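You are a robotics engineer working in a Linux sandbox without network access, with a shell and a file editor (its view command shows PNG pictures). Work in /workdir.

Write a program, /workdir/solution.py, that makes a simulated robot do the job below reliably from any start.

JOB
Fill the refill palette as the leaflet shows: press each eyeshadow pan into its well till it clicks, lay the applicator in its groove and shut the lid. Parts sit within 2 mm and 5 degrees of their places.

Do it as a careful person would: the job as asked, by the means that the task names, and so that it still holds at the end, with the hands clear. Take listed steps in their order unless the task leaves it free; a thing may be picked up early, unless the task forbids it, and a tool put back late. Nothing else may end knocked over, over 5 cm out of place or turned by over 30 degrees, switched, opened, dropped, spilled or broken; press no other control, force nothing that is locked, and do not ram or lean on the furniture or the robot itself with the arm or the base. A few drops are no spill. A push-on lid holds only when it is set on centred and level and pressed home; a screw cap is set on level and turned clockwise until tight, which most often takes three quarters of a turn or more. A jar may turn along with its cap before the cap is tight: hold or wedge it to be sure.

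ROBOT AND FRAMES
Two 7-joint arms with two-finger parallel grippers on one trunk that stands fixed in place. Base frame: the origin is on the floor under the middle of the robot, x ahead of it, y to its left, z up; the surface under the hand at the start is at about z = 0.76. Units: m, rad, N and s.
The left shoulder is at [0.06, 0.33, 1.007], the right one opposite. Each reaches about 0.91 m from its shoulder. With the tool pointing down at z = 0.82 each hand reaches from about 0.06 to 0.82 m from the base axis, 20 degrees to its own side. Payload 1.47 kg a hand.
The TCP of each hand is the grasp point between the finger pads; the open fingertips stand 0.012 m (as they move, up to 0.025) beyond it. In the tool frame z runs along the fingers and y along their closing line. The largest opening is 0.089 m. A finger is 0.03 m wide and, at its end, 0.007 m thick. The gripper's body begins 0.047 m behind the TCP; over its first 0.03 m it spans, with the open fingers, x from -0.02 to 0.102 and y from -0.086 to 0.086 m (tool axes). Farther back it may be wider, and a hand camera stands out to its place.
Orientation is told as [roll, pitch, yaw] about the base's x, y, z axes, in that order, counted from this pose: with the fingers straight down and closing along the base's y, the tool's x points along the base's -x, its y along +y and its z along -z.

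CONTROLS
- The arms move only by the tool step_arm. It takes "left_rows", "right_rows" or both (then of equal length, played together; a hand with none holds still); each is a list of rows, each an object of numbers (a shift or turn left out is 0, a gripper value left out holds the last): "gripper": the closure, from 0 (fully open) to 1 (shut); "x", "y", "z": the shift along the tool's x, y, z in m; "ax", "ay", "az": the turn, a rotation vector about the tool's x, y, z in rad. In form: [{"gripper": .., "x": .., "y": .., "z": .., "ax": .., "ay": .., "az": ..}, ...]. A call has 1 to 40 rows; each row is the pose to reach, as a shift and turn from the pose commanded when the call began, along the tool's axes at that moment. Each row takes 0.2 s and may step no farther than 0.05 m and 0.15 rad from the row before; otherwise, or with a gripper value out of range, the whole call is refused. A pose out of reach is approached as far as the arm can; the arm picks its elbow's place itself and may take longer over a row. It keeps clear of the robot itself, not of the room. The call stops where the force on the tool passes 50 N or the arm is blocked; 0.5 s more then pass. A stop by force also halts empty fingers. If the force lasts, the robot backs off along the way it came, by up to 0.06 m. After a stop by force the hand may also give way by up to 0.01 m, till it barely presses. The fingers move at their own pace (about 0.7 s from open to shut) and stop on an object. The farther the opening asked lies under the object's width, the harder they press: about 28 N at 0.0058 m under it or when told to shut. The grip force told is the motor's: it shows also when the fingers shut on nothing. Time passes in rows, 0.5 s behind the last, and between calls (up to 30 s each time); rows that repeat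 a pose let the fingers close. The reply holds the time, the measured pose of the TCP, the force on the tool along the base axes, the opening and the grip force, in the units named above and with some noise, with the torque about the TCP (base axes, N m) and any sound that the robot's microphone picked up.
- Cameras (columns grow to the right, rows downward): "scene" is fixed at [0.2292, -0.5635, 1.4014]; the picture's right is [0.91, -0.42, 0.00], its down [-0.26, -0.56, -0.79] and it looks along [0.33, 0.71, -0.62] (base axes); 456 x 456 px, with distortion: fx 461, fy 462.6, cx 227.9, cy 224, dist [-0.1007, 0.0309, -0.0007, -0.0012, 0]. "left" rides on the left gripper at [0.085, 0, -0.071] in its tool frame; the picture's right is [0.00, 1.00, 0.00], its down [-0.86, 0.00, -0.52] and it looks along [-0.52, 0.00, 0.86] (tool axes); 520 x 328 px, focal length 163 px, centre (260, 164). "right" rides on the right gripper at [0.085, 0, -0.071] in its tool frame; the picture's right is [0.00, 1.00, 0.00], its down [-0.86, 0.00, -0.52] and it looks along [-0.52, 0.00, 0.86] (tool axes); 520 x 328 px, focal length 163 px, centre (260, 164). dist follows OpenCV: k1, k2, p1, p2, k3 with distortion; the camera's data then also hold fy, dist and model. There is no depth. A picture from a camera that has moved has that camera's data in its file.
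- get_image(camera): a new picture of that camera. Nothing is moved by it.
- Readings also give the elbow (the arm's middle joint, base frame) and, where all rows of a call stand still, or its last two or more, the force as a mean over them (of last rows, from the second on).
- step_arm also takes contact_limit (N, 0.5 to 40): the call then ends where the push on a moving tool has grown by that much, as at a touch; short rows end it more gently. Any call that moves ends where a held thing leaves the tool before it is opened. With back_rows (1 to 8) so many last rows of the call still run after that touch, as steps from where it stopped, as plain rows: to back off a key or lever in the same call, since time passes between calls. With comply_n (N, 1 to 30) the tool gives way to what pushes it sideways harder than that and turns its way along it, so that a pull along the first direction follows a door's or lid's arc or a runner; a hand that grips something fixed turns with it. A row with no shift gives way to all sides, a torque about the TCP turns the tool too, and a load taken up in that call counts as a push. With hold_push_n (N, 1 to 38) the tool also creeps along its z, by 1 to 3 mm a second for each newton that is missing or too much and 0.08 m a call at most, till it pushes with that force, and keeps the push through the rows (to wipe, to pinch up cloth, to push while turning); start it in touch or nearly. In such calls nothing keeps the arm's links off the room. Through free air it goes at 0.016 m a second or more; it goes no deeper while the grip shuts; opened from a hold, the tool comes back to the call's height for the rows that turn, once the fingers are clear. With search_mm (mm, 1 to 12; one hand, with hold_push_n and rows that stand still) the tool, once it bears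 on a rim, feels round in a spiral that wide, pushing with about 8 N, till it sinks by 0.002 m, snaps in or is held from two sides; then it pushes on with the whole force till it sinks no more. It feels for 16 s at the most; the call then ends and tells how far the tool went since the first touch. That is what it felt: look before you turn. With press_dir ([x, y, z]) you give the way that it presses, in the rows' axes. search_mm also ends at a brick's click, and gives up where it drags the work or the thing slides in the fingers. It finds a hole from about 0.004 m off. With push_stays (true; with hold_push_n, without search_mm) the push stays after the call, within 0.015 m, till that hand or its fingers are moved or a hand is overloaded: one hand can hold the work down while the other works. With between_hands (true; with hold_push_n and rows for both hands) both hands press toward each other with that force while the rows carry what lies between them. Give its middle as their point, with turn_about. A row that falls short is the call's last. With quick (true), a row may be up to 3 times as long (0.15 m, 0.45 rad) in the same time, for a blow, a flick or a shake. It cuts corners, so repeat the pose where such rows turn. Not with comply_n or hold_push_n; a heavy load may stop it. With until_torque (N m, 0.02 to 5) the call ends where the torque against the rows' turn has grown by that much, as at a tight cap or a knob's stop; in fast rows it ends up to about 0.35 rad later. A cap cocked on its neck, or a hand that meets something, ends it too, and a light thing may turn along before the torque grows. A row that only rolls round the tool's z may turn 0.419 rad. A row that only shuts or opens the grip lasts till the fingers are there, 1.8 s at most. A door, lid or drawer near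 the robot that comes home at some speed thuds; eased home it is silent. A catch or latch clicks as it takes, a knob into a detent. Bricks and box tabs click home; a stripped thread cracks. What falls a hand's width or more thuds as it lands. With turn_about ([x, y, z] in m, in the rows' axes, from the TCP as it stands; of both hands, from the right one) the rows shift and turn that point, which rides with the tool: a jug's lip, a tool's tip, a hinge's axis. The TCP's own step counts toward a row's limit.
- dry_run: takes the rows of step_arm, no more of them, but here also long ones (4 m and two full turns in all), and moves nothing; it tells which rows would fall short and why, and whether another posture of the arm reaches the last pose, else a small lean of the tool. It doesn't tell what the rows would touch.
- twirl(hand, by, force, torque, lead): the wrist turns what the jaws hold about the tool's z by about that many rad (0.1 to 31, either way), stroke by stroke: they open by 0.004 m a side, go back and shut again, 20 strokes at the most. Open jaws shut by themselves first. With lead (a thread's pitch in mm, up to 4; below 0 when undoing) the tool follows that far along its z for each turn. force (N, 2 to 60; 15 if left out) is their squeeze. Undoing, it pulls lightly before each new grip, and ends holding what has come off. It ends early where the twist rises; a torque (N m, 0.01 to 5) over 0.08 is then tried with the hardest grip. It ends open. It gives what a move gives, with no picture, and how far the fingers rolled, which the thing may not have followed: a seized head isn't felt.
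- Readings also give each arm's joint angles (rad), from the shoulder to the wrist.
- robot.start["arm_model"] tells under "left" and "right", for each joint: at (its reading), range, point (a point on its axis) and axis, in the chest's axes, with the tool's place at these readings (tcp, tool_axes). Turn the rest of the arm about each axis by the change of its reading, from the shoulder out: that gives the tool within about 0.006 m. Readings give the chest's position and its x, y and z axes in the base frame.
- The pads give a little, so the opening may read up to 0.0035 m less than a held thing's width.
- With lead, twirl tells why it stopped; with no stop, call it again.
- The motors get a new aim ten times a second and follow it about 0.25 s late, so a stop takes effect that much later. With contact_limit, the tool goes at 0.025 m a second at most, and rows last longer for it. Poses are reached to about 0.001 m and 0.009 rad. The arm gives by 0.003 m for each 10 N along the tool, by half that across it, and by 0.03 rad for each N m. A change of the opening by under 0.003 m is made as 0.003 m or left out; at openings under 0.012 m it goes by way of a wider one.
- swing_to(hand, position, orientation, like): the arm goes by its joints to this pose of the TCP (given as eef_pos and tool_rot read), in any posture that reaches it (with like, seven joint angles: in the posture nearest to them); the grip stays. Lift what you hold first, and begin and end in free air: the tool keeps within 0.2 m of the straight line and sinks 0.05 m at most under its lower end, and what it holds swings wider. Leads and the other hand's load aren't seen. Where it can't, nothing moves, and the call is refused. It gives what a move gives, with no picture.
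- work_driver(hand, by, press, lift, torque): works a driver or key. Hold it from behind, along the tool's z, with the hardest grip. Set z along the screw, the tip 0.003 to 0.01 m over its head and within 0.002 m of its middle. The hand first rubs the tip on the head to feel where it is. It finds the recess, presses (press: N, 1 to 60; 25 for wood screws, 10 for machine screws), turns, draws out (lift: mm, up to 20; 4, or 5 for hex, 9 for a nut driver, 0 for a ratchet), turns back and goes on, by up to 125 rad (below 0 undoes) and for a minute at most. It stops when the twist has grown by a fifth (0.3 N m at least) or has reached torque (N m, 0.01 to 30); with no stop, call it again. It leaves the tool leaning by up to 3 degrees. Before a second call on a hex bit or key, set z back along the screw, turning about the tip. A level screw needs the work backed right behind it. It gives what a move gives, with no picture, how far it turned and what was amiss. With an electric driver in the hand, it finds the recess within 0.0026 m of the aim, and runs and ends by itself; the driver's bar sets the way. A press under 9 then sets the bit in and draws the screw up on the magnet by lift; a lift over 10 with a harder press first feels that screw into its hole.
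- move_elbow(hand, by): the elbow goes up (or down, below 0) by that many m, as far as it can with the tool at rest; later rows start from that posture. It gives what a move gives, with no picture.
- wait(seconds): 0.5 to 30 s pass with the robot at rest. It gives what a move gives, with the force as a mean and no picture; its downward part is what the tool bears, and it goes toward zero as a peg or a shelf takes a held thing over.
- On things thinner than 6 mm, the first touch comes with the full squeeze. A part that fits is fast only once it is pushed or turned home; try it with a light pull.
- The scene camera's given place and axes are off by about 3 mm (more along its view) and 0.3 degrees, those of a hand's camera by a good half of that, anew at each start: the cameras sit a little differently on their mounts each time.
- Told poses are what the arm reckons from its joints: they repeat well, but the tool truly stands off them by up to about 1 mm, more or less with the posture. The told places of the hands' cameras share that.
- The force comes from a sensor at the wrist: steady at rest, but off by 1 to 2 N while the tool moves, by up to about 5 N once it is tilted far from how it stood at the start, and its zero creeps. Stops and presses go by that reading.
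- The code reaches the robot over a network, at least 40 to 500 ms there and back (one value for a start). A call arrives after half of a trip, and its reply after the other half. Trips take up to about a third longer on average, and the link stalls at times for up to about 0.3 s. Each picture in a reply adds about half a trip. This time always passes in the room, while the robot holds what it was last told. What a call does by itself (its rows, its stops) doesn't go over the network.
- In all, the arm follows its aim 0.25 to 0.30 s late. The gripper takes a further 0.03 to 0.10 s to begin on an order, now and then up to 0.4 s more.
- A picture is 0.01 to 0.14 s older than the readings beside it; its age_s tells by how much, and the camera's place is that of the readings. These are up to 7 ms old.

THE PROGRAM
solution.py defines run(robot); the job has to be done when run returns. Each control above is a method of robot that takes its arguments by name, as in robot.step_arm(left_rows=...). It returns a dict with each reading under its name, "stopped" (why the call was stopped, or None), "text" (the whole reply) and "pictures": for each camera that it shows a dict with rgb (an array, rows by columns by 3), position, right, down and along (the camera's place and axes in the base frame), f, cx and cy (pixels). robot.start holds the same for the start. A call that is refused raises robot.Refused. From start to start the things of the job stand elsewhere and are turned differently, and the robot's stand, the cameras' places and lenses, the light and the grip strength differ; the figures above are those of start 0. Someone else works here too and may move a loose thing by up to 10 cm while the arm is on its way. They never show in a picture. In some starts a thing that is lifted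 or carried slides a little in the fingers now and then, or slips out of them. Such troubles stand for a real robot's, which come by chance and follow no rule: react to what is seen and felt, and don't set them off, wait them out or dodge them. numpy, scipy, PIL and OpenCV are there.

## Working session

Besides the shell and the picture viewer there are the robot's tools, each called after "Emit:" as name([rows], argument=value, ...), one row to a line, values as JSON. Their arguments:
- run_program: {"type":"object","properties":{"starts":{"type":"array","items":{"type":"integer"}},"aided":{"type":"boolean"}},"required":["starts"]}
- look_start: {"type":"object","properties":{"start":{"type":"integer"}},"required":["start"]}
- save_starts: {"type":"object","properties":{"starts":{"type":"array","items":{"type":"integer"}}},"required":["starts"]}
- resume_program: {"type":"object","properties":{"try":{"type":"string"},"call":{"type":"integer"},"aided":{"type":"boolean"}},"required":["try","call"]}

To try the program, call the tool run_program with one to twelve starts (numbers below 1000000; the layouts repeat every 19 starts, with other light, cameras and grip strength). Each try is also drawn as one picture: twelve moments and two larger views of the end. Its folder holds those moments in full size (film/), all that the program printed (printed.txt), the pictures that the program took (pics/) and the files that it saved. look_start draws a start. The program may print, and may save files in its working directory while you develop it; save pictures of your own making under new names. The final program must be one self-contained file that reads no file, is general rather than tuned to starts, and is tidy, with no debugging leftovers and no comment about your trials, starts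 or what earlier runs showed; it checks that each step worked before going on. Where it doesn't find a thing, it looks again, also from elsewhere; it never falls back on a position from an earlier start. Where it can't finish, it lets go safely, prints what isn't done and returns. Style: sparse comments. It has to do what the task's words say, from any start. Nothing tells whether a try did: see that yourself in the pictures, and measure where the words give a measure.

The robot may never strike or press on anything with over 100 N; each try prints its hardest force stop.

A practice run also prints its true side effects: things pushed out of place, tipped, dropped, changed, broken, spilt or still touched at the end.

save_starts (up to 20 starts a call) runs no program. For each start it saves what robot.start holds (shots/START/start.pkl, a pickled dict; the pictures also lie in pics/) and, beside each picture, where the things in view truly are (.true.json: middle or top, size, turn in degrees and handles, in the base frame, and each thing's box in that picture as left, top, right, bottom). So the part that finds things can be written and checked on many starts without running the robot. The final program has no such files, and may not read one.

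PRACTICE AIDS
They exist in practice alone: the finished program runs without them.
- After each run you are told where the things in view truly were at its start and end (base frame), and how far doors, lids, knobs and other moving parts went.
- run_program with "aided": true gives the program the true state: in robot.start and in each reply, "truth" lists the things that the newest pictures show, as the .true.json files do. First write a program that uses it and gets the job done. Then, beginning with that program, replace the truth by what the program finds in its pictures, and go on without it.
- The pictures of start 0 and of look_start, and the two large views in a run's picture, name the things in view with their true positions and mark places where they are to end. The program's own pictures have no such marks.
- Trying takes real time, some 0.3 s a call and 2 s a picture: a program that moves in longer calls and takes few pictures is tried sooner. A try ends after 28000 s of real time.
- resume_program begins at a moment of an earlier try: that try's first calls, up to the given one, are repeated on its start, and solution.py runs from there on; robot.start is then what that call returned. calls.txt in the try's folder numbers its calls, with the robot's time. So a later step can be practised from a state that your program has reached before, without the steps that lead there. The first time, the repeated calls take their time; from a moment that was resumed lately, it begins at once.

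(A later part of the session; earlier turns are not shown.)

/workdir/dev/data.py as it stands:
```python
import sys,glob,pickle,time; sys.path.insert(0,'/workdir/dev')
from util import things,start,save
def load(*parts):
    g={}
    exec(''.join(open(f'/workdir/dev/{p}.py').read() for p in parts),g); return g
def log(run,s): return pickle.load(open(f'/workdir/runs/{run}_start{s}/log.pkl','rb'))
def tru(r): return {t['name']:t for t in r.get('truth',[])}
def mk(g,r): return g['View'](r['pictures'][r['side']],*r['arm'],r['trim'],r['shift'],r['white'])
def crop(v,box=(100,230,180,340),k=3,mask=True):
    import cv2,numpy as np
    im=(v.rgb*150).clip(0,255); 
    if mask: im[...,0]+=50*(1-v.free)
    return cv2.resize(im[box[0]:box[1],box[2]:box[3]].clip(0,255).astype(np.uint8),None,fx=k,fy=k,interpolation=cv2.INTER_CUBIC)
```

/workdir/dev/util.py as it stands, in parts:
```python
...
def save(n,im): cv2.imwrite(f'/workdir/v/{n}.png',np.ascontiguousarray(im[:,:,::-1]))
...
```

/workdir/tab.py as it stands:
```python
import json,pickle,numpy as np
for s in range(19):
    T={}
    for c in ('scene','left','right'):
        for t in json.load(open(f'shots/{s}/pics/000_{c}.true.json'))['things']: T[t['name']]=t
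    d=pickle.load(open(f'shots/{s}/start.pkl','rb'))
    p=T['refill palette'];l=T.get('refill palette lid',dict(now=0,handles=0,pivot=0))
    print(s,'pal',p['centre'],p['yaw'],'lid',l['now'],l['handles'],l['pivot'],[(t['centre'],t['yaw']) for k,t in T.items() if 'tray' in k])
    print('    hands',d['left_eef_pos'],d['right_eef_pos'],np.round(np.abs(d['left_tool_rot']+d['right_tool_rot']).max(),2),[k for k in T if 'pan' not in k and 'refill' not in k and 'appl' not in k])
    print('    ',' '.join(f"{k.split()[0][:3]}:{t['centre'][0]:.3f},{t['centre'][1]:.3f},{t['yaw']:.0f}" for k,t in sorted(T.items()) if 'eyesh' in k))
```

```bash
cd /workdir && cat dev/util.py; python tab.py 2>/dev/null | head -40; ls runs; ls runs/011_start30; grep -v TRUTH runs/011_start30/trace.txt | sed -n '1,75p' | cut -c1-250
```

```text
import pickle,cv2,numpy as np
def proj(pic,P):
    d=np.asarray(P)-pic['position']
    z=d@pic['along']
    return np.stack([pic['cx']+pic['f']*(d@pic['right'])/z,pic['cy']+pic['f']*(d@pic['down'])/z],-1)
def rect(pic,c,yaw,z,half,res,off=0.5):
    xs=np.arange(-half[0],half[0],res)+res/2; ys=np.arange(half[1],-half[1],-res)-res/2
    X,Y=np.meshgrid(xs,ys); ca,sa=np.cos(yaw),np.sin(yaw)
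    P=np.stack([c[0]+ca*X-sa*Y,c[1]+sa*X+ca*Y,X*0+z],-1)
    uv=(proj(pic,P)-off).astype(np.float32)
    return cv2.remap(pic['rgb'],uv[...,0],uv[...,1],cv2.INTER_CUBIC)
def grid(im,half,res,step=0.01):
    im=im.copy()
    for x in np.arange(-np.floor(half[0]/step)*step,half[0],step):
        u=int(round((x+half[0])/res)); cv2.line(im,(u,0),(u,8),(255,255,0),1); cv2.putText(im,f'{x*1000:.0f}',(u-10,20),0,0.35,(255,255,0))
    for y in np.arange(-np.floor(half[1]/step)*step,half[1],step):
        u=int(round((half[1]-y)/res)); cv2.line(im,(0,u),(8,u),(255,255,0),1); cv2.putText(im,f'{y*1000:.0f}',(10,u+4),0,0.35,(255,255,0))
    return im
def save(n,im): cv2.imwrite(f'/workdir/v/{n}.png',np.ascontiguousarray(im[:,:,::-1]))
import json
def things(s):
    T={}
    for c in ('scene','left','right'):
        for t in json.load(open(f'/workdir/shots/{s}/pics/000_{c}.true.json'))['things']: T[t['name']]=t
    return T
def start(s): return pickle.load(open(f'/workdir/shots/{s}/start.pkl','rb'))
0 pal [0.513, 0.096, 0.765] 158.0 lid 105.0 [[0.48, 0.013, 0.881]] [0.492, 0.044, 0.771] [([0.584, 0.313, 0.765], -72.0), ([0.567, -0.145, 0.765], -92.0)]
    hands [0.4141, 0.2079, 1.0446] [0.3599, -0.1529, 1.1001] 0.0 ['stopwatch lanyard']
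     blu:0.562,-0.115,-103 bro:0.647,0.276,-68 cre:0.615,-0.147,-89 eye:0.535,0.297,-72 gre:0.617,-0.092,-96 ora:0.560,-0.175,-96 pin:0.613,-0.202,-82 pur:0.588,0.283,-82 red:0.613,0.381,-82 tea:0.630,0.328,-75 yel:0.569,0.340,-61
1 pal [0.558, 0.039, 0.765] 103.0 lid 105.0 [[0.471, 0.019, 0.881]] [0.503, 0.026, 0.771] [([0.635, 0.266, 0.765], -86.0), ([0.6, -0.189, 0.765], -90.0)]
    hands [0.4464, 0.226, 1.0332] [0.3564, -0.162, 1.1065] 0.0 ['little powder bowl']
     blu:0.594,-0.159,-100 bro:0.688,0.215,-82 cre:0.648,-0.189,-86 eye:0.584,0.262,-86 gre:0.648,-0.134,-93 ora:0.594,-0.219,-93 pin:0.648,-0.244,-79 pur:0.632,0.236,-96 red:0.679,0.325,-96 tea:0.683,0.270,-89 yel:0.627,0.296,-75
2 pal [0.519, 0.044, 0.765] 37.0 lid 105.0 [[0.466, 0.115, 0.881]] [0.486, 0.089, 0.771] [([0.554, -0.186, 0.765], -85.0)]
    hands [0.3668, 0.1376, 1.0766] [0.4122, -0.2122, 1.0934] 0.01 ['stopwatch lanyard', 'knotted lanyard hank']
     blu:0.546,-0.156,-96 bro:0.615,0.205,-92 cre:0.602,-0.181,-82 eye:0.521,0.269,-95 gre:0.597,-0.127,-89 ora:0.551,-0.216,-89 pin:0.607,-0.236,-75 pur:0.564,0.234,-106 red:0.625,0.314,-106 tea:0.620,0.259,-99 yel:0.569,0.294,-85
3 pal [0.63, -0.064, 0.765] -89.0 lid 105.0 [[0.719, -0.064, 0.881]] [0.686, -0.064, 0.771] [([0.611, -0.277, 0.765], -91.0)]
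    hands [0.3923, 0.5536, 1.0774] [0.4042, -0.2259, 1.0702] 0.0 ['little powder bowl', 'knotted lanyard hank']
     blu:0.606,-0.247,-102 bro:0.666,0.116,-95 cre:0.659,-0.278,-88 eye:0.575,0.185,-98 gre:0.660,-0.223,-95 ora:0.605,-0.307,-95 pin:0.658,-0.333,-81 pur:0.616,0.149,-109 red:0.682,0.225,-109 tea:0.674,0.171,-102 yel:0.625,0.208,-88
4 pal [0.699, 0.065, 0.765] -20.0 lid 105.0 [[0.73, 0.149, 0.881]] [0.719, 0.117, 0.771] [([0.706, 0.278, 0.765], -88.0), ([0.708, -0.2, 0.765], -89.0)]
    hands [0.4774, 0.2395, 1.0011] [0.4186, -0.1974, 1.0793] 0.0 ['little powder bowl']
     blu:0.701,-0.170,-99 bro:0.755,0.225,-85 cre:0.756,-0.199,-85 eye:0.654,0.277,-88 gre:0.755,-0.144,-92 ora:0.703,-0.230,-92 pin:0.757,-0.254,-78 pur:0.701,0.248,-99 red:0.752,0.335,-99 tea:0.754,0.280,-92 yel:0.699,0.308,-78
5 pal [0.646, -0.014, 0.765] -79.0 lid 0 0 0 [([0.655, -0.239, 0.765], -89.0)]
    hands [0.4621, 0.6534, 1.0091] [0.4058, -0.2225, 1.0506] 0.0 ['little powder bowl', 'stopwatch lanyard']
     blu:0.648,-0.209,-99 bro:0.737,0.198,-91 cre:0.703,-0.238,-85 eye:0.641,0.261,-95 gre:0.702,-0.183,-92 ora:0.649,-0.269,-92 pin:0.704,-0.293,-78 pur:0.685,0.227,-105 red:0.746,0.307,-105 tea:0.741,0.252,-98 yel:0.690,0.287,-84
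6 pal [0.644, 0.011, 0.765] 176.0 lid 105.0 [[0.637, -0.078, 0.881]] [0.64, -0.045, 0.771] [([0.648, -0.23, 0.765], -96.0)]
    hands [0.4595, 0.6565, 1.0183] [0.415, -0.2042, 1.0807] 0.0 ['little powder bowl', 'stopwatch lanyard']
     blu:0.646,-0.200,-106 bro:0.733,0.158,-96 cre:0.696,-0.235,-92 eye:0.644,0.229,-99 gre:0.702,-0.180,-99 ora:0.639,-0.260,-99 pin:0.691,-0.290,-85 pur:0.684,0.192,-110 red:0.751,0.267,-110 tea:0.742,0.212,-103 yel:0.694,0.251,-89
7 pal [0.627, -0.078, 0.765] 28.0 lid 105.0 [[0.586, 0.001, 0.881]] [0.601, -0.028, 0.771] [([0.672, -0.297, 0.765], -89.0)]
    hands [0.3952, 0.5493, 1.0914] [0.4212, -0.2761, 1.0271] 0.0 ['stopwatch lanyard', 'whistle']
     blu:0.665,-0.268,-99 bro:0.748,0.147,-64 cre:0.720,-0.296,-85 eye:0.634,0.159,-67 gre:0.719,-0.241,-92 ora:0.667,-0.328,-92 pin:0.722,-0.351,-78 pur:0.688,0.149,-78 red:0.706,0.248,-78 tea:0.727,0.197,-71 yel:0.665,0.204,-57
8 pal [0.589, -0.085, 0.765] -166.0 lid 105.0 [[0.61, -0.172, 0.881]] [0.602, -0.139, 0.771] [([0.62, -0.294, 0.765], -88.0), ([0.612, 0.117, 0.765], -77.0)]
    hands [0.3887, 0.0449, 1.0842] [0.3963, -0.2391, 1.0548] 0.0 ['stopwatch lanyard']
     blu:0.613,-0.265,-99 bro:0.671,0.073,-74 cre:0.668,-0.293,-85 eye:0.561,0.105,-77 gre:0.666,-0.238,-92 ora:0.615,-0.325,-92 pin:0.670,-0.348,-78 pur:0.612,0.086,-88 red:0.647,0.181,-88 tea:0.659,0.127,-81 yel:0.599,0.145,-67
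9 pal [0.609, 0.023, 0.765] 0.0 lid 105.0 [[0.61, 0.112, 0.881]] [0.61, 0.079, 0.771] [([0.669, 0.26, 0.765], -105.0), ([0.643, -0.189, 0.765], -99.0)]
    hands [0.465, 0.2344, 1.0405] [0.4236, -0.1861, 1.0389] 0.0 ['stopwatch lanyard']
     blu:0.642,-0.159,-109 bro:0.701,0.194,-102 cre:0.690,-0.197,-95 eye:0.619,0.274,-105 gre:0.699,-0.142,-102 ora:0.632,-0.218,-102 pin:0.682,-0.251,-88 pur:0.656,0.233,-116 red:0.730,0.300,-116 tea:0.716,0.247,-109 yel:0.671,0.291,-95
10 pal [0.6, -0.078, 0.765] -6.0 lid 105.0 [[0.61, 0.011, 0.881]] [0.606, -0.022, 0.771] [([0.64, -0.26, 0.765], -93.0)]
    hands [0.4896, 0.6164, 1.0103] [0.3836, -0.2577, 1.0942] 0.0 ['little powder bowl', 'makeup sponge']
     blu:0.635,-0.229,-103 bro:0.747,0.101,-82 cre:0.688,-0.262,-89 eye:0.643,0.147,-85 gre:0.691,-0.207,-96 ora:0.633,-0.289,-96 pin:0.685,-0.317,-82 pur:0.691,0.121,-96 red:0.738,0.210,-96 tea:0.742,0.155,-89 yel:0.686,0.181,-75
11 pal [0.602, -0.021, 0.765] -88.0 lid 105.0 [[0.691, -0.018, 0.881]] [0.658, -0.019, 0.771] [([0.599, -0.234, 0.765], -85.0), ([0.62, 0.223, 0.765], -70.0)]
    hands [0.4285, 0.1749, 1.0638] [0.4258, -0.182, 1.0594] 0.0 ['stopwatch lanyard']
     blu:0.591,-0.204,-96 bro:0.684,0.187,-67 cre:0.647,-0.230,-82 eye:0.571,0.205,-70 gre:0.643,-0.175,-89 ora:0.596,-0.264,-89 pin:0.652,-0.284,-75 pur:0.624,0.192,-81 red:0.646,0.291,-81 tea:0.665,0.239,-74 yel:0.604,0.249,-60
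12 pal [0.638, -0.014, 0.765] -102.0 lid 0 0 0 []
    hands [0.3742, 0.578, 1.0775] [0.3298, -0.6261, 1.036] 0.0 ['stopwatch lanyard', 'little powder bowl']
     blu:0.664,-0.201,-101 bro:0.718,0.168,-76 cre:0.717,-0.232,-87 eye:0.610,0.204,-80 gre:0.718,-0.177,-94 ora:0.663,-0.261,-94 pin:0.717,-0.287,-80 pur:0.660,0.183,-90 red:0.698,0.276,-90 tea:0.708,0.222,-83 yel:0.650,0.242,-69
13 pal [0.517, -0.01, 0.765] -102.0 lid 0 0 0 [([0.561, -0.245, 0.765], -94.0)]
002_start18
003_start3
004_start3
005_start11
006_start11
007_start11
008_start11
009_start19
009_start20
009_start21
009_start22
009_start23
009_start24
009_start25
009_start26
009_start27
009_start28
010_start30
011_start30
calls.txt
film
film.png
log.pkl
pics
printed.txt
solution.py
trace.txt
    l t6.1 n24 [464.3 413.3 973.6] y-162.7 l12.8 j-0.08 f[-0.1 -0.3  0. ] w0.0  
    l t11.7 n23 [462.2 180.9 953.4] y35.6 l25.9 j1.78 f[0.3 0.2 0. ] w0.0  
    l t13.7 n6 [459.8 129.6 949.3] y-0.2 l28.5 j2.37 f[ 0.6 -0.2  0. ] w0.0  
    r t16.3 n6 [ 459.3 -129.8  950.5] y-0.0 l28.5 j-1.96 f[ 0.1 -0.1  0.3] w0.0  
  look 0 survey side -1.3
  look 1 survey side 2.4
    l t18.9 n5 [560.  170.8 950.5] y0.1 l11.5 j2.76 f[ 0.1 -0.5  0.1] w0.0  
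    r t20.8 n5 [ 560.8 -169.1  949.8] y0.1 l11.6 j-2.85 f[-0.4  0.   0.2] w0.0  
  look 2 survey side -0.9
  look 3 survey side 2.7
leaflet 214.45229986310005 [ 734. -134.  760.]
  found cream [ 649.1 -228.6   10. ] err [2.1 1.4 2. ] 0.7460072558162008
  found yellow [604.6 249.4  30. ] err [0.6 0.4 0. ] 0.9085442023799427
  found red [645.8 289.2  10. ] err [-0.2 -1.8  1. ] 0.9064254065102894
  found teal [665.5 238.4  20. ] err [ 0.5 -0.6  4. ] 0.8637526902805878
  found purple [624.8 192.5  10. ] err [0.8 0.5 1. ] 0.890052683505615
  found brown [683.9 187.7  20. ] err [-0.1  0.7 -3. ] 0.9453440329456397
  found applicator [572.3 204.4 108. ] err [ 1.3 -0.6 -2. ] 0.5249614
  found orange [ 598.5 -263.7    0. ] err [ 2.5  0.3 -1. ] 0.8616185326810898
  found pink [ 653.9 -283.3   20. ] err [1.9 0.7 5. ] 0.5931587192720401
  found green [ 643.5 -173.7    0. ] err [ 0.5  1.3 -1. ] 0.8742544890704336
  found blue [ 593.3 -204.1   80. ] err [ 2.3 -0.1 -4. ] 0.8943046991268179
    r t39.6 n15 [ 379.8 -420.5  949. ] y-85.9 l-0.2 j-1.43 f[-0.4  0.   0.6] w0.0  
    l t42.2 n9 [623.7 -23.6 909.9] y-9.6 l0.1 j2.69 f[ 0.2 -0.2  0.1] w0.0  
  look 4 inspect side -1.3
  found palette [603.6 -21.4 271.8] err [ 1.6 -0.4 -0.3] 711 720 0.93 [ 1.4 -0.   0. ]
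    l t47.1 n15 [381.4 420.8 949.5] y76.0 l-0.0 j2.00 f[ 0.1 -0.1 -0.1] w0.0  
    r t51.1 n16 [623.4 -19.  910.4] y6.7 l0.1 j-3.01 f[-0.2 -0.1  0.5] w0.0  
  look 5 inspect side 2.4
  found palette [605.  -21.2 271.8] err [ 3.  -0.2 -0.2] 722 733 0.95 [ 0.3 -0.   0. ]
== cream
    r t56.5 n18 [ 649.1 -228.5  811.7] y-80.0 l-0.1 j-2.03 f[-0.1 -0.5  0.5] w38.0  
  look 6 above cream side 2.4
  found cream [ 647.9 -232.1    8.6] err [ 0.9 -2.1  0.6] 0.562200167260959 40 0.5
    r t58.7 n4 [ 647.8 -232.4  783.1] y-81.2 l-0.1 j-2.03 f[-0.4 -0.1  0.2] w38.0  
    r t60.5 n5 [ 648.3 -232.3  770.1] y-81.7 l-0.1 j-2.03 f[-0.2 -0.2  0.2] w38.0 {'contact_limit': 5} 
    r t61.7 n1 [ 648.4 -232.2  770.4] y-81.7 l-0.1 j-2.03 f[-0.2 -0.2  0.5] w27.9  
  look 7 gripped cream side 2.4
    r t66.4 n18 [634.7  54.1 793.3] y1.7 l0.1 j-2.83 f[ 0.1 -0.2  0. ] w27.9  
  look 8 hover side 2.3
  found palette [604.9 -21.1 271.9] err [ 2.9 -0.1 -0.1] 658 635 0.88 [ 0.7 -0.   0. ]
    r t68.9 n6 [634.8  53.9 779.9] y1.6 l-0.1 j-2.82 f[ 0.1 -0.2  0.3] w27.9  
  aim [0.  0.  0.5]
    r t79.9 n9 [629.   63.5 773.2] y2.2 l-0.2 j-2.80 f[-6.8 -5.6 10.8] w27.9 {'hold_push_n': 24, 'search_mm': 4, 'press_dir': [-0.0019999986666669333, 0.008999860500741074, 0.9999575003550403]} the right tool went since the first touch: [-0.0058, 0.0
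  PRESS cream right [ 5.3  9.9 -0.9] []
    r t81.9 n3 [629.   63.4 773.3] y2.3 l-0.2 j-2.80 f[-0.1 -0.2  0.4] w31.2  
    r t83.5 n4 [629.9  64.7 795.3] y2.3 l-0.0 j-2.80 f[0.  0.1 0.6] w31.2  
  look 9 seated cream side 2.2
  SEAT cream [ 0.1 -0.4] 0.774 0
  found palette [599.5 -12.2 272.3] err [ 2.5 -0.2  0.3] 667 653 0.94 [ 0.7 -0.   0. ]
== yellow
    r t88.3 n18 [ 380.3 -420.5  948.7] y-83.7 l-0.2 j-1.44 f[-0.3  0.1  0.5] w31.2  
    l t91.7 n13 [604.7 249.6 811.2] y30.3 l-0.1 j2.48 f[0.1 0.1 0.1] w38.0  
  look 10 above yellow side -1.3
  found yellow [605.3 249.3  30.9] err [1.3 0.3 0.9] 0.7169808992053199 80 1.0
    l t94.0 n4 [605.7 249.  783.4] y30.8 l-0.1 j2.46 f[ 0.   0.3 -0.1] w38.0  
    l t95.8 n5 [605.5 249.4 771.2] y30.8 l-0.1 j2.46 f[-0.2  0.3  0. ] w38.0 {'contact_limit': 5} 
    l t97.0 n1 [605.3 249.5 771. ] y30.8 l-0.1 j2.47 f[-0.1  0.2  0. ] w27.9  
  look 11 gripped yellow side -1.3
    l t99.9 n9 [629.8  25.5 792.8] y2.2 l0.4 j2.55 f[-0.2  0.1  0. ] w27.9  
  look 12 hover side -1.4
  found palette [598.2 -12.4 272.3] err [ 1.2 -0.4  0.2] 623 607 0.88 [ 2. -0.  0.]
    l t102.4 n6 [628.6  25.9 780.1] y2.3 l-0.3 j2.55 f[-0.1 -0.2  0. ] w27.9  
  aim [-0.2 -0.1  0.1]
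    l t120.2 n9 [628.9  28.2 774. ] y1.7 l0.2 j2.54 f[1.7 3.8 7.4] w27.9 {'hold_push_n': 24, 'search_mm': 4, 'press_dir': [-0.004999979166692707, -0.003999939333579366, 0.9999795001367078]} the left tool went since the first touch: [-0.0005, 0.0027, 
  PRESS yellow left [-0.2  2.4 -1. ] []
    l t122.2 n3 [628.9  28.2 774.2] y1.7 l0.2 j2.54 f[0.  0.1 0.1] w31.2  
    l t123.8 n4 [624.2  25.5 795. ] y1.0 l-0.4 j2.56 f[ 0.  -0.1 -0.2] w31.2  
  look 13 seated yellow side -1.4
  SEAT yellow [-0.5 -0.3] 0.774 0
  found palette [597.9  -9.1 271.5] err [ 0.9 -0.1  0.4] 599 611 0.94 [ 2.1 -0.   0. ]
== orange
    l t128.5 n17 [381.  421.  948.5] y86.9 l-0.1 j1.84 f[ 0.1  0.  -0.1] w31.2  
    r t131.7 n12 [ 598.4 -262.9  812.7] y-89.9 l-0.0 j-1.84 f[-0.3 -0.7  0.8] w38.0  
  look 14 above orange side 2.1
```

View /workdir/start0/pics/000_scene.png

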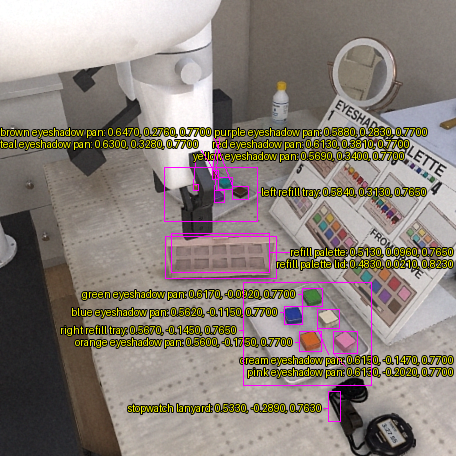

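```bash
cd /workdir && cat dev/e4.py | cut -c1-220 | head -70; for r in 006 007 008; do echo "--- $r"; cut -c1-260 runs/${r}_start11/printed.txt | head -45; done
```

```text
def extra(r): return [l for l in r['text'].split('\n') if not l.startswith(('left', 'right_', 'chest', 'clock', 'right joints'))]
def show(A, tag):
    print(f"  {tag}: cmd {np.round(A.p*1000,1)} at {np.round(A.mp*1000,1)} f {A.f} w {A.w} gf {A.r[A.hand+'_gripper_force']}", str(extra(A.r)).replace('the force on the tool changed by as much as was asked; the commanded
def g(w): return 1 - w / .0895
def go(A, p, R=None, **k):
    A.move(p, R, hold=1, **k)
def tr(A, *names):
    A.look('tr'); T = truth(A.last)
    for n in names:
        t = T.get(n, {}); print('  ', n, {k: t[k] for k in t if k in ('centre', 'yaw', 'tilt', 'foot_top_z', 'now', 'handles')})
    return T

def run(robot):
    np.set_printoptions(precision=5, suppress=True)
    T = truth(robot.start); A = Arm(robot, 'left')
    t = T['refill palette']; pal = np.array([*t['centre'][:2], np.radians(t['yaw'])])
    at = lambda x, y: pal[:2] + r2(pal[2]) @ [x, y]
    go(A, [*pal[:2], .93], tool(pal[2] + np.pi / 2), grip=g(.028)); go(A, [*at(0, .03), .81])
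    v = View(A.look('cal')); pal, m, k = fit_palette(v, pal); fix = v.fix; dy = finger_mid(v, A.mp, A.mR, A.w, .025)[0]; print(pal, fix, m, k, dy)
    print('pinch')
    go(A, [*at(0, -.052), .83], grip=g(.0125)); go(A, A.p, tool(pal[2] + np.pi)); go(A, [*at(0, -.0525), .805]); A.look('pinch above')
    A.move([*A.p[:2], .7925], step=.003, contact_limit=3); show(A, 'down'); A.move(grip=1); show(A, 'pinched'); A.look('pinched')
    A.move(A.p + [-.07, 0, 0], step=.008, hold=1); show(A, 'slid'); A.move(grip=g(.0125), hold=2); show(A, 'open'); go(A, A.p + [0, 0, .04], step=.01)
    T = tr(A, 'refill palette', 'refill palette lid'); t = T['refill palette']; pal = np.array([*t['centre'][:2], np.radians(t['yaw'])])
    go(A, A.p, tool(pal[2] + np.pi / 2)); T = truth(robot.start)
    for n, off in (('yellow', (0, 0)), ('red', (.0012, .0005)), ('teal', (0, .002)), ('purple', (-.0025, 0)), ('brown', (.002, -.0025))):
        print(n, off)
        t = T[n + ' eyeshadow pan']; q = np.array([*t['centre'][:2], np.radians(t['yaw'])])
        go(A, [q[0], q[1], .86], tool(q[2] + np.pi / 2), grip=g(.05))
        go(A, [q[0], q[1], .815]); v = View(A.look(n + ' above'), fix)
        q, gr, e = fit_pan(v, q); print('  pan', q, gr, e)
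        go(A, [q[0], q[1], .797], tool(q[2] + np.pi / 2), grip=g(.040), step=.006)
        A.move(grip=1); A.look(n + ' gripped'); held = A.mR.T @ (np.r_[q[:2], .777] - A.mp); held[1] = dy
        go(A, A.p + [0, 0, .03], step=.01)
        i = NAMES.index(n); w = at(*WELLS[i])
        go(A, [*w, .83], tool(pal[2] + np.pi / 2)); 
        go(A, [*w, .81]); v = View(A.look(n + ' over well'), fix)
        pal, m, k = fit_palette(v, pal, skip=(i,)); print('  pal', pal, v.fix, m, k)
        R = tool(pal[2] + np.pi / 2)
        w = pal[:2] + r2(pal[2]) @ (WELLS[i] + off) - (R @ held)[:2]
        go(A, [*w, .808], R); A.move([*(A.p[:2] + (w - A.mp[:2])), .806], hold=1); show(A, 'ready'); A.look(n + ' ready')
        print('  actual offset', r2(-pal[2]) @ ((A.mp + A.mR @ held)[:2] - pal[:2]) - WELLS[i])
        t0 = A.r['clock']; A.move(hold=9, hold_push_n=24, search_mm=4); show(A, 'search'); print('  took', A.r['clock'] - t0)
        A.p = A.mp.copy(); A.move(hold=1); show(A, 'still'); A.look(n + ' pushed')
        A.move(grip=g(.031), hold=3); show(A, 'open'); A.p = A.mp.copy()
        go(A, A.p + [0, 0, .02], step=.01); tr(A, n + ' eyeshadow pan', 'refill palette')
        go(A, A.p + [0, 0, .04])
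    print('applicator')
    t = T['eyeshadow applicator']; q = np.array([*t['centre'][:2], np.radians(t['yaw'])])
    go(A, [q[0] + .05, q[1], .86], tool(q[2] + np.pi / 2), grip=g(.05)); go(A, [q[0] + .05, q[1], .815]); A.look('app side')
    go(A, [q[0], q[1], .83], tool(q[2] + np.pi), grip=g(.024)); A.look('app above')
    go(A, [q[0], q[1], .7985], step=.006); show(A, 'down'); A.move(grip=1); show(A, 'grip'); A.look('app gripped')
    go(A, A.p + [0, 0, .03], step=.01); A.look('app lifted')
    w = at(0, -.042); go(A, [*w, .83], tool(pal[2] + np.pi)); go(A, [*w, .806]); A.look('app over')
    A.move([*w, .79], step=.002, contact_limit=2); show(A, 'app down'); tr(A, 'eyeshadow applicator', 'refill palette')
    A.move(grip=g(A.w + .004), hold=4); show(A, 'open'); go(A, A.p + [0, 0, .03], step=.01); tr(A, 'eyeshadow applicator', 'refill palette')
    print('lid')
    go(A, [*at(0, -.02), .84], tool(pal[2] + np.pi / 2), grip=1); A.look('filled')
    go(A, [*at(0, 0), .93]); go(A, [*at(0, .12), .93]); A.look('lid top'); go(A, [*at(0, .12), .885]); show(A, 'behind')
    for a in (110, 100, 90, 80, 70, 55, 40, 25, 15, 8):
        c, s = np.cos(np.radians(a)), np.sin(np.radians(a)); r, th = .095, .012
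        A.move([*at(0, .056 - r * c + th * s + .015), .771 + r * s + th * c + .025], step=.008, hold=1); show(A, f'arc {a}'); tr(A, 'refill palette lid')
    A.move([*at(0, -.038), A.p[2]], hold=1)
    for k in range(16):
        A.move(A.p - [0, 0, .003], hold=2); show(A, 'push')
        if A.f[2] > 25 or 'heard' in A.r['text']: break
    go(A, A.p + [0, 0, .05]); tr(A, 'refill palette lid', 'refill palette', 'eyeshadow applicator'); go(A, A.p + [0, 0, .1]); A.look('end')
--- 006
[ 0.60067 -0.02184 -1.53904] [ 0.00272  0.00378 -0.00258] 0.10792663770827235 488 -0.00042499999999999916
cream (0, 0)
  pan [ 0.64553 -0.23033 -1.42984] -0.0004395506960175563 0.2040034687227977
  pal [ 0.60143 -0.02199 -1.53681] [ 0.00222 -0.00251 -0.00092] 0.20310998966479038 496
  ready: cmd [631.5  52.9 806. ] at [630.7  53.3 805.7] f [0. 0. 0.] w 0.0281 gf 22.1 []
  actual offset [ 0.00022 -0.00067]
  push: cmd [631.5  52.9 804.5] at [630.7  53.2 804.9] f [0.1 0.1 0. ] w 0.0281 gf 21.9 []
  push: cmd [631.5  52.9 803. ] at [630.8  53.1 802.5] f [ 0.1  0.1 -0.1] w 0.0281 gf 21.8 []
  push: cmd [631.5  52.9 801.5] at [630.9  53.3 802.1] f [0.4 0.5 1.1] w 0.0281 gf 21.8 []
  push: cmd [631.5  52.9 800. ] at [630.9  53.4 802. ] f [-1.1 -0.4  3.4] w 0.0281 gf 21.6 []
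  push: cmd [631.5  52.9 798.5] at [630.9  53.4 802. ] f [-3.  -1.6  6.5] w 0.0281 gf 22.0 []
  push: cmd [631.5  52.9 797. ] at [631.1  53.6 798.7] f [-1.3 -0.5  3.5] w 0.0281 gf 22.4 ['heard: snap']
  push: cmd [631.5  52.9 795.5] at [631.1  53.6 798.7] f [-1.8 -1.4  5.4] w 0.0281 gf 22.1 []
  push: cmd [631.5  52.9 794. ] at [631.2  53.7 798.7] f [-3.3 -2.3  8. ] w 0.0281 gf 21.2 []
  push: cmd [631.5  52.9 791. ] at [631.3  53.7 798.7] f [-5.5 -3.8 12.2] w 0.0281 gf 21.5 []
  push: cmd [631.5  52.9 788. ] at [631.4  53.8 798.7] f [-5.7 -3.6 15.5] w 0.0281 gf 21.4 []
  push: cmd [631.5  52.9 785. ] at [631.5  53.9 798.7] f [-8.  -5.1 19.5] w 0.0281 gf 22.0 []
  push: cmd [631.5  52.9 782. ] at [631.7  54.2 798.6] f [-10.2  -6.6  23.7] w 0.0281 gf 21.9 []
  push: cmd [631.5  52.9 779. ] at [632.2  54.4 798.1] f [-11.   -7.3  25.5] w 0.0281 gf 22.2 []
  push: cmd [631.5  52.9 776. ] at [633.   54.3 796.4] f [-12.   -8.1  27.5] w 0.0281 gf 21.8 []
  push: cmd [631.5  52.9 773. ] at [633.   54.3 796.3] f [-14.6  -9.7  31.4] w 0.0281 gf 21.8 []
  eased: cmd [631.5  52.9 796.3] at [631.7  53.7 796.5] f [1.4 1.3 0.6] w 0.0281 gf 21.9 []
  open: cmd [631.5  52.9 796.3] at [630.6  53.  796.1] f [-0.8 -0.4  0.4] w 0.0313 gf 0.2 []
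   cream eyeshadow pan {'centre': [0.632, 0.054, 0.773], 'yaw': -88.0, 'tilt': 0, 'foot_top_z': [0.766, 0.779]}
   refill palette {'centre': [0.602, -0.021, 0.765], 'yaw': -88.0, 'tilt': 0, 'foot_top_z': [0.76, 0.771]}
orange (0.0008, 0)
  pan [ 0.59445 -0.26462 -1.54377] -0.0005164981453422601 0.1044829688418247
  pal [ 0.60098 -0.02238 -1.53647] [ 0.00248 -0.00099 -0.00056] 0.11020400765668775 458
  ready: cmd [632.7 -21.3 806. ] at [632.9 -20.6 805.6] f [ 0.1  0.1 -0.1] w 0.0281 gf 22.4 []
  actual offset [-0.00026  0.00022]
  push: cmd [632.7 -21.3 804.5] at [632.7 -20.7 804.6] f [0.1 0.  0. ] w 0.0281 gf 21.7 []
  push: cmd [632.7 -21.3 803. ] at [632.9 -21.  802.5] f [0.1 0.  0. ] w 0.0281 gf 22.1 []
  push: cmd [632.7 -21.3 801.5] at [633.  -20.9 802.6] f [-0.5 -0.4  2.4] w 0.0281 gf 21.6 []
  push: cmd [632.7 -21.3 800. ] at [632.5 -20.9 800.2] f [0.3 0.1 0.5] w 0.0281 gf 22.0 []
  push: cmd [632.7 -21.3 798.5] at [632.7 -20.7 800.2] f [-0.5 -0.2  3.1] w 0.0281 gf 21.9 []
  push: cmd [632.7 -21.3 797. ] at [632.8 -20.6 800.1] f [-1.9 -1.1  5. ] w 0.0281 gf 21.9 []
  push: cmd [632.7 -21.3 795.5] at [632.8 -20.6 800.1] f [-2.2 -0.7  7.1] w 0.0281 gf 21.7 []
  push: cmd [632.7 -21.3 794. ] at [632.8 -20.6 800.1] f [-3.  -1.2  8.7] w 0.0281 gf 22.3 []
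  push: cmd [632.7 -21.3 791. ] at [632.9 -20.4 800. ] f [-5.3 -2.4 13.1] w 0.0281 gf 21.7 []
  push: cmd [632.7 -21.3 788. ] at [633.  -20.2 799.9] f [-7.8 -3.8 17.5] w 0.0281 gf 22.1 []
  push: cmd [632.7 -21.3 785. ] at [632.8 -20.  798.8] f [-10.4  -5.5  21.6] w 0.0281 gf 21.9 ['heard: snap']
  push: cmd [632.7 -21.3 782. ] at [633.1 -19.9 798.6] f [-11.7  -6.3  24.9] w 0.0281 gf 21.7 []
  push: cmd [632.7 -21.3 779. ] at [634.2 -19.8 797.2] f [-10.4  -6.6  25.8] w 0.0281 gf 21.6 []
  push: cmd [632.7 -21.3 776. ] at [634.5 -19.6 796.3] f [-12.2  -6.9  28.7] w 0.0281 gf 22.2 []
  push: cmd [632.7 -21.3 773. ] at [634.5 -19.6 796.3] f [-13.6  -8.6  32.8] w 0.0281 gf 21.7 []
--- 007
[ 0.60406 -0.02216 -1.54451] [-0.00023  0.00015 -0.00144] 0.1944262247289681 468 -0.0009249999999999984
pinch
  down: cmd [551.6 -23.5 792.5] at [552.  -23.7 792.6] f [-0.1 -0.2  0.3] w 0.0128 gf 0.0 []
  pinched: cmd [551.6 -23.5 792.5] at [551.4 -23.6 792.2] f [-1.2  0.3  0.3] w 0.0084 gf 22.1 []
  slid: cmd [481.6 -23.5 792.5] at [482.3 -24.1 792.3] f [ 1.3  0.  -0.2] w 0.0084 gf 21.9 []
  open: cmd [481.6 -23.5 792.5] at [482.2 -24.2 792.3] f [ 0.3 -0.1 -0.3] w 0.0125 gf 0.0 []
   refill palette {'centre': [0.534, -0.021, 0.765], 'yaw': -88.0, 'tilt': 0, 'foot_top_z': [0.76, 0.771]}
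   refill palette lid {'centre': [0.614, -0.019, 0.823], 'handles': [[0.623, -0.019, 0.881]], 'now': 105.0}
yellow (0, 0)
  pan [ 0.60642  0.2491  -1.0542 ] -0.00037506710822761413 0.1304220872053486
  pal [ 0.53395 -0.01915 -1.56752] [ 0.00011  0.00255 -0.00018] 0.268703523277967 293
  ready: cmd [565.9  18.5 806. ] at [565.8  18.4 806. ] f [-0.3  0.1 -0.3] w 0.0281 gf 22.0 []
  actual offset [ 0.0006  -0.00019]
  search: cmd [565.9  18.5 806. ] at [566.3  16.7 803.9] f [2.1 0.4 7.5] w 0.0281 gf 22.0 ['the left tool went since the first touch: [-0.0003, -0.001, -0.0005]']
  took 17.300000000000004
  still: cmd [566.3  16.7 803.9] at [566.2  16.7 803.9] f [1.8 0.6 7.4] w 0.0281 gf 22.0 []
  open: cmd [566.3  16.7 803.9] at [565.8  16.6 803.6] f [0.1 0.1 0.4] w 0.0313 gf 0.0 []
   yellow eyeshadow pan {'centre': [0.563, 0.017, 0.777], 'yaw': -91.0, 'tilt': 2, 'foot_top_z': [0.77, 0.784]}
   refill palette {'centre': [0.533, -0.03, 0.765], 'yaw': -90.0, 'tilt': 0, 'foot_top_z': [0.76, 0.771]}
red (0.0012, 0.0005)
  pan [ 0.64845  0.29009 -1.40333] -0.0006740033258325707 0.2002857858928597
  pal [ 0.54226 -0.02013 -1.5508 ] [-0.00453 -0.07472 -0.00085] 0.6363559040292379 83
  ready: cmd [576.1 -56.5 806. ] at [575.1 -57.  803.7] f [-0.9  0.8  0.6] w 0.0281 gf 21.3 []
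  actual offset [0.00147 0.00113]
  search: cmd [573.9 -51.6 789.9] at [573.9 -51.6 789.9] f [-0.9  0.   2.2] w 0.0281 gf 21.8 ['the left tool went since the first touch: [-0.0018, 0.0052, -0.007]', 'stopped in row 10 (left hand): it sank and bears again, or is held from two sides; the command
  took 11.5
  still: cmd [573.9 -51.6 789.9] at [574.8 -51.  789.9] f [-0.8 -1.1  1.8] w 0.0281 gf 21.7 []
  open: cmd [573.9 -51.6 789.9] at [574.8 -51.2 789.1] f [-0.4 -0.2 -0.2] w 0.0313 gf 0.0 []
   red eyeshadow pan {'centre': [0.574, -0.051, 0.766], 'yaw': -90.0, 'tilt': 0, 'foot_top_z': [0.76, 0.773]}
   refill palette {'centre': [0.477, -0.141, 0.765], 'yaw': -123.0, 'tilt': 0, 'foot_top_z': [0.76, 0.771]}
teal (0, 0.002)
  pan [ 0.6674   0.23829 -1.28668] -0.0004575663159806466 0.158740032832125
  pal [ 0.53979 -0.03071 -1.52459] [0.00102 0.03827 0.04906] 0.6082245084357217 92
  ready: cmd [531.7   6.6 806. ] at [532.5   7.2 806.8] f [-0.3  0.1  0. ] w 0.0281 gf 22.1 []
  actual offset [-0.00028  0.00235]
  search: cmd [531.7   6.6 806. ] at [532.4   6.9 793. ] f [0.8 0.9 8.9] w 0.0281 gf 21.8 ['the left tool went since the first touch: [-0.0004, 0.0001, 0.0]']
  took 18.099999999999994
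  still: cmd [532.4   6.9 793. ] at [532.2   6.8 793. ] f [0.7 0.5 8.9] w 0.0281 gf 21.5 []
  open: cmd [532.4   6.9 793. ] at [532.1   6.7 793.2] f [-0.3 -0.3  0.5] w 0.0313 gf 0.0 []
   teal eyeshadow pan {'centre': [0.53, 0.007, 0.766], 'yaw': -87.0, 'tilt': 0, 'foot_top_z': [0.76, 0.773]}
   refill palette {'centre': [0.477, -0.141, 0.765], 'yaw': -123.0, 'tilt': 0, 'foot_top_z': [0.76, 0.771]}
purple (-0.0025, 0)
  pan [ 0.62375  0.19225 -1.43482] -0.00020211734412036597 0.880741524697452
  pal [ 0.54355 -0.0262  -1.56129] [ 0.00047  0.00412 -0.01754] 0.282533077473592 86
  ready: cmd [535.5 -60.7 806. ] at [532.3 -60.  799.9] f [-0.3 -0.5 -0.1] w 0.0 gf 17.1 []
--- 008
  fly: t 2.6 at [601.6 -20.6 939.1] yaw 2.2 lean 0.1 j7 2.58 f [-0.1  0.3 -0.4] w 0.0275 gf 0.2 []
[ 0.60366 -0.02213 -1.54504] [-0.00028  0.00295 -0.00061] 0.19373279302527874 472 -0.000999999999999998
0.7 0.6252743477866336 every row is in reach
0.71 0.635254287667545 every row is in reach
0.715 0.6402444923620977 every row is in reach
0.72 0.6452348487178913 every row is in reach
0.725 0.6502253532430122 every row is in reach
yellow (0, 0)
  hover: t 10.3 at [604.3 248.5 815.2] yaw 30.2 lean 0.1 j7 2.608 f [-0.3  0.2 -0.2] w 0.0496 gf 0.1 []
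  pan [ 0.60582  0.24863 -1.04622] -0.00048078857469744746 0.150274993518294
  grip: t 13.2 at [605.4 248.9 796.7] yaw 30.2 lean 0.1 j7 2.618 f [-0.2 -0.4  0.2] w 0.0281 gf 21.6 []
  pal [ 0.60391 -0.02233 -1.54585] [-0.00016  0.00023 -0.00122] 0.17228646911807 476
  offset [0.00046 0.00039]
  offset [-0.00016 -0.00041]
  offset [0.00036 0.00048]
  push5: t 23.9 at [635.4  16.  802.6] yaw 1.4 lean 0.3 j7 2.688 f [-4.1  1.   6.1] w 0.0281 gf 22.4 []
  push24: t 26.0 at [635.3  16.2 802.2] yaw 1.5 lean 0.8 j7 2.691 f [-2.8  2.  22.6] w 0.0281 gf 21.6 []
  ease: t 27.9 at [631.8  17.9 798.1] yaw 1.6 lean 0.1 j7 2.688 f [ 1.3 -0.7  2.7] w 0.0281 gf 22.3 ['heard: snap']
  open: t 29.0 at [631.4  18.  797.4] yaw 1.5 lean -0.2 j7 2.686 f [ 0.5 -0.7  2.9] w 0.0313 gf 0.1 []
  up: t 30.4 at [630.4  19.  816. ] yaw 1.5 lean -0.4 j7 2.69 f [-0.4 -0.3 -0.3] w 0.0313 gf 0.0 []
      yellow eyeshadow pan {'centre': [0.63, 0.018, 0.773], 'yaw': -88.0, 'tilt': 0, 'foot_top_z': [0.766, 0.779]}
      refill palette {'centre': [0.6, -0.02, 0.765], 'yaw': -88.0, 'tilt': 0, 'foot_top_z': [0.76, 0.771]}
red (0.0012, 0.0005)
  hover: t 36.2 at [645.5 290.9 814.1] yaw 8.9 lean -0.2 j7 3.03 f [-0.1 -0.4  0. ] w 0.0499 gf 0.1 []
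  pan [ 0.64849  0.28982 -1.40835] -0.0008111171267718569 0.2610202409615364
  grip: t 38.7 at [648.7 289.9 797.4] yaw 9.4 lean -0.1 j7 3.005 f [-0.2 -0.2  0.7] w 0.0281 gf 22.2 []
  pal [ 0.60172 -0.02129 -1.54194] [-0.00027 -0.00046 -0.00044] 0.1935164112398128 451
  offset [0.00138 0.00064]
  offset [0.00112 0.00099]
  offset [0.00133 0.00063]
  push5: t 50.1 at [636.1 -57.9 804.4] yaw 1.3 lean 0.1 j7 2.543 f [-0.6  0.7  4.8] w 0.0281 gf 21.5 []
  push24: t 52.3 at [636.4 -58.4 803.8] yaw 1.5 lean 0.7 j7 2.536 f [-2.7  2.1 23.6] w 0.0281 gf 22.1 []
  ease: t 53.9 at [632.2 -55.3 800.3] yaw 1.4 lean -0.1 j7 2.536 f [ 1.6 -0.7  1.9] w 0.0281 gf 21.7 []
  open: t 55.1 at [632.2 -55.4 799. ] yaw 1.4 lean -0.5 j7 2.536 f [-0.2 -0.4  0.1] w 0.0313 gf 0.0 []
  up: t 56.5 at [632.2 -55.7 819.6] yaw 1.4 lean -0.2 j7 2.541 f [-0.3 -0.1 -0.3] w 0.0313 gf 0.0 []
      red eyeshadow pan {'centre': [0.63, -0.055, 0.774], 'yaw': -88.0, 'tilt': 0, 'foot_top_z': [0.767, 0.78]}
      refill palette {'centre': [0.598, -0.019, 0.765], 'yaw': -89.0, 'tilt': 0, 'foot_top_z': [0.76, 0.771]}
teal (0, 0.002)
  hover: t 62.3 at [665.  239.2 814.9] yaw 16.3 lean -0.1 j7 2.77 f [-0.4  0.1  0.3] w 0.0499 gf 0.1 []
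  pan [ 0.66685  0.23834 -1.28932] -0.0005436963971770789 0.12072226378293942
  grip: t 65.0 at [666.8 237.8 797.1] yaw 16.0 lean 0.1 j7 2.768 f [-0.3 -0.1  0.7] w 0.0281 gf 22.3 []
  pal [ 0.59879 -0.02049 -1.55142] [-0.00027  0.00315 -0.00012] 0.10146259579311033 349
  offset [0.00026 0.00249]
  offset [-0.00016  0.0017 ]
  offset [0.00004 0.00179]
```

```bash
cd /workdir && grep -E "PRESS|SEAT|hold_push|aim" runs/011_start30/trace.txt | sed -E "s/\{'hold_push_n[^}]*\}//" | cut -c1-300; grep -v TRUTH runs/011_start30/trace.txt | tail -32 | cut -c1-240
```

```text
  aim [0.  0.  0.5]
    r t79.9 n9 [629.   63.5 773.2] y2.2 l-0.2 j-2.80 f[-6.8 -5.6 10.8] w27.9  the right tool went since the first touch: [-0.0058, 0.0094, -0.0001]
  PRESS cream right [ 5.3  9.9 -0.9] []
  SEAT cream [ 0.1 -0.4] 0.774 0
  aim [-0.2 -0.1  0.1]
    l t120.2 n9 [628.9  28.2 774. ] y1.7 l0.2 j2.54 f[1.7 3.8 7.4] w27.9  the left tool went since the first touch: [-0.0005, 0.0027, 0.0]
  PRESS yellow left [-0.2  2.4 -1. ] []
  SEAT yellow [-0.5 -0.3] 0.774 0
  aim [ 0.3  0.4 -0.4]
    r t152.2 n9 [631.5  -8.1 772.5] y1.2 l0.5 j-2.86 f[-0.4 -0.9  0.5] w27.9  the right tool went since the first touch: [-0.0006, 0.0003, -0.0055] | heard: snap | stopped in row 9 (right hand): it sank and bears again, or is held from two sides; the commanded pose is now the measured one
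  PRESS orange right [-0.   0.3  0.6] ['heard: snap']
  SEAT orange [-0.4  0. ] 0.773 0
  aim [-0.4  0.4 -0.4]
    l t180.0 n9 [631.5 -44.3 773.5] y1.6 l-0.0 j2.49 f[-0.4  0.5  1.6] w27.9  the left tool went since the first touch: [-0.001, 0.0006, -0.0038] | heard: snap | stopped in row 9 (left hand): it sank and bears again, or is held from two sides; the commanded pose is now the measured one
  PRESS red left [0.9 0.5 0.1] ['heard: snap']
  SEAT red [0.6 0.3] 0.773 0
  aim [ 0.1 -0.7  0.1]
    r t219.7 n9 [623.9 -78.8 774.4] y1.3 l0.8 j-2.91 f[ 2.2 -9.1 10.6] w27.9  the right tool went since the first touch: [-0.0093, 0.001, -0.0001]
  PRESS pink right [ 8.7  1.8 -0.8] []
  SEAT pink [-0.4 -0.3] 0.774 0
  aim [ 0.5 -0.2 -0.2]
    r t253.2 n9 [570.3  77.1 773.2] y0.6 l0.7 j-2.50 f[ 2.6 -8.8 10.4] w27.9  the right tool went since the first touch: [-0.0106, 0.0027, -0.0001]
  PRESS green right [ 9.3  3.4 -0.6] []
  SEAT green [ 0.8 -0.7] 0.774 0
  aim [ 1.3 -0.4  0. ]
    l t280.4 n9 [568.   41.9 773.6] y1.0 l-0.2 j2.59 f[ 0.5 -0.6  0.9] w27.9  the left tool went since the first touch: [-0.0014, 0.0003, -0.0042] | heard: snap | stopped in row 9 (left hand): it sank and bears again, or is held from two sides; the commanded pose is now the measured one
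  PRESS teal left [ 0.2  0.6 -0. ] ['heard: snap']
  SEAT teal [-0.2 -0.4] 0.773 0
  aim [ 0.4 -0.1  0.1]
    r t318.3 n9 [560.2  11.4 774.1] y0.4 l0.8 j-2.62 f[ 1.9 -6.5 10.5] w27.9  the right tool went since the first touch: [-0.0112, 0.0051, -0.0001]
  PRESS blue right [ 9.7  5.8 -1.2] []
  aim [-0.   0.3 -0.2]
    r t340.8 n9 [547.2   6.7 774. ] y-0.6 l1.1 j-2.58 f[ 7.4 -1.   8.7] w27.9  the right tool went since the first touch: [-0.007, -0.008, 0.0]
  PRESS blue right [ 5.9 -8.  -1.1] []
  SEAT blue [0.1 0. ] 0.774 0
  aim [ 0.2 -0.5  0.2]
    l t381.2 n9 [541.3 -22.5 774.1] y0.3 l0.3 j2.50 f[-3.8 -8.5  8.8] w27.9  the left tool went since the first touch: [-0.0051, 0.0081, -0.0001]
  PRESS purple left [ 4.1  7.7 -1.1] []
  SEAT purple [ 0. -0.] 0.774 0
  aim [-0.3 -0.3  0. ]
    l t417.4 n9 [545.5 -47.5 774.3] y1.6 l0.5 j2.41 f[-1.  -0.9  6.1] w27.9  the left tool went since the first touch: [0.0046, 0.0081, -0.0001]
  PRESS brown left [-5.6  7.2 -0.6] []
  SEAT brown [-0.1 -0.3] 0.774 0
  SEAT applicator [ 0.3 -0. ] 0.77 0
SLIDE [588.5  -2.4]
    l t477.9 n20 [571.3  26.2 795.8] y-179.3 l0.1 j-0.36 f[-0.2 -0.5 -0.7] w32.0  
  look 54 hover side -1.3
  found palette [560.6  38.   91.3] err [   9.6   11.  -179.7] 89 57 0.54 [ 0.9 -0.   0. ]
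  found palette [529.8 154.   91.3] err [ -21.2  127.  -179.7] 105 55 0.71 [ 0.5 -0.   0. ]
    l t485.0 n26 [582.1  22.8 910.8] y19.7 l0.2 j2.27 f[-0.1 -0.7 -0.6] w32.0  
    l t487.0 n6 [583.   24.  909.3] y-8.1 l-0.3 j2.73 f[-0.2 -0.5 -0.7] w32.0  
  look 55 inspect side -1.3
  found palette [551.6  26.7 271. ] err [ 0.6 -0.3 -0. ] 80 93 0.85 [-0.1 -0.   0. ]
    l t490.1 n7 [543.2  26.5 795.7] y1.1 l0.0 j2.55 f[-0.4 -0.7 -0.7] w32.0  
  look 56 hover side -1.3
  found palette [552.2  27.8 270.9] err [ 1.2  0.8 -0.1] 75 89 0.95 [ 1.1 -0.   0. ]
    l t492.0 n3 [544.8  27.8 782.2] y1.1 l0.1 j2.55 f[-0.1 -0.4 -0.4] w32.0  
    l t493.5 n4 [544.6  27.7 778.9] y1.1 l0.1 j2.54 f[ 0.1 -0.5  0.2] w32.0 {'contact_limit': 4} stopped in row 4 (left hand): the force on the tool changed by as much as was asked; the commanded pose now lies on the row's line, as far alon
    l t494.9 n3 [544.6  27.8 795.8] y1.1 l0.1 j2.55 f[-0.3 -0.4 -0.8] w32.0  
  look 57 slid side -1.3
  found palette [552.5  27.1 271.1] err [1.5 0.1 0.1] 73 80 0.92 [ 1.9 -0.   0. ]
  found palette [550.3  27.8 273. ] err [-0.7  0.8  2. ] 72 40 0.45 [ 2.1 -0.   0. ]
    l t497.6 n4 [544.5  27.8 795.6] y1.1 l0.1 j2.55 f[-0.2 -0.4 -0.8] w32.0  
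  look 58 hover side -1.3
  found palette [552.3  26.9 271. ] err [ 1.3 -0.1 -0. ] 74 79 0.91 [ 1.8 -0.   0. ]
  found palette [551.5  27.2 271.6] err [0.5 0.2 0.6] 73 63 0.72 [ 1.8 -0.   0. ]
    l t500.6 n6 [572.   24.8 910.5] y-8.7 l-0.1 j2.73 f[-0.2 -0.7 -0.4] w32.0  
  look 59 inspect side -1.3
  found palette [551.7  27.  271.1] err [ 0.7 -0.   0.1] 79 100 0.88 [-0.6 -0.   0. ]
    l t503.6 n6 [543.3  27.  795.5] y1.0 l0.0 j2.55 f[ 0.  -0.5 -0.6] w32.0  
  look 60 hover side -1.3
  found palette [552.5  27.4 271.1] err [1.5 0.4 0.1] 74 77 0.91 [ 1.7 -0.   0. ]
  found palette [552.5  27.4 271.1] err [1.5 0.4 0.1] 71 80 0.93 [ 1.5 -0.   0. ]
    l t506.7 n6 [571.6  23.7 910.4] y-8.5 l-0.1 j2.72 f[-0.1 -0.6 -0.7] w32.0  
  look 61 inspect side -1.3
  found palette [551.8  26.4 271.1] err [ 0.8 -0.6  0. ] 79 83 0.89 [-0.6 -0.   0. ]
```

```bash
cd /workdir && cat > t1.py <<'E'
import sys; sys.path.insert(0,'dev')
from data import *
import numpy as np, cv2
G=load('head','view','find','hand'); L=log('011',30)
ims=[];row=[]
for i,(tag,r) in enumerate(L):
    if tag.startswith('gripped') and 'appl' not in tag:
        a=crop(mk(G,r),(125,215,215,305),3,False); b=crop(mk(G,L[i+1][1]),(125,215,215,305),3,False)
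        ims.append(np.vstack([a,b]))
print([(i,t) for i,(t,r) in enumerate(L)])
save('a',np.vstack([np.hstack(ims[:5]),np.hstack(ims[5:10])]))
E
python t1.py
```

```text
[(0, 'survey'), (1, 'survey'), (2, 'survey'), (3, 'survey'), (4, 'inspect'), (5, 'inspect'), (6, 'above cream'), (7, 'gripped cream'), (8, 'hover'), (9, 'seated cream'), (10, 'above yellow'), (11, 'gripped yellow'), (12, 'hover'), (13, 'seated yellow'), (14, 'above orange'), (15, 'gripped orange'), (16, 'hover'), (17, 'seated orange'), (18, 'above red'), (19, 'gripped red'), (20, 'hover'), (21, 'seated red'), (22, 'above pink'), (23, 'gripped pink'), (24, 'hover'), (25, 'seated pink'), (26, 'above green'), (27, 'gripped green'), (28, 'hover'), (29, 'seated green'), (30, 'above teal'), (31, 'gripped teal'), (32, 'hover'), (33, 'seated teal'), (34, 'above blue'), (35, 'gripped blue'), (36, 'hover'), (37, 'hover'), (38, 'hover'), (39, 'seated blue'), (40, 'above purple'), (41, 'gripped purple'), (42, 'hover'), (43, 'seated purple'), (44, 'above brown'), (45, 'gripped brown'), (46, 'hover'), (47, 'seated brown'), (48, 'above applicator'), (49, 'gripped applicator'), (50, 'hover'), (51, 'inspect'), (52, 'hover'), (53, 'laid'), (54, 'hover'), (55, 'inspect'), (56, 'hover'), (57, 'slid'), (58, 'hover'), (59, 'inspect'), (60, 'hover'), (61, 'inspect')]
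```

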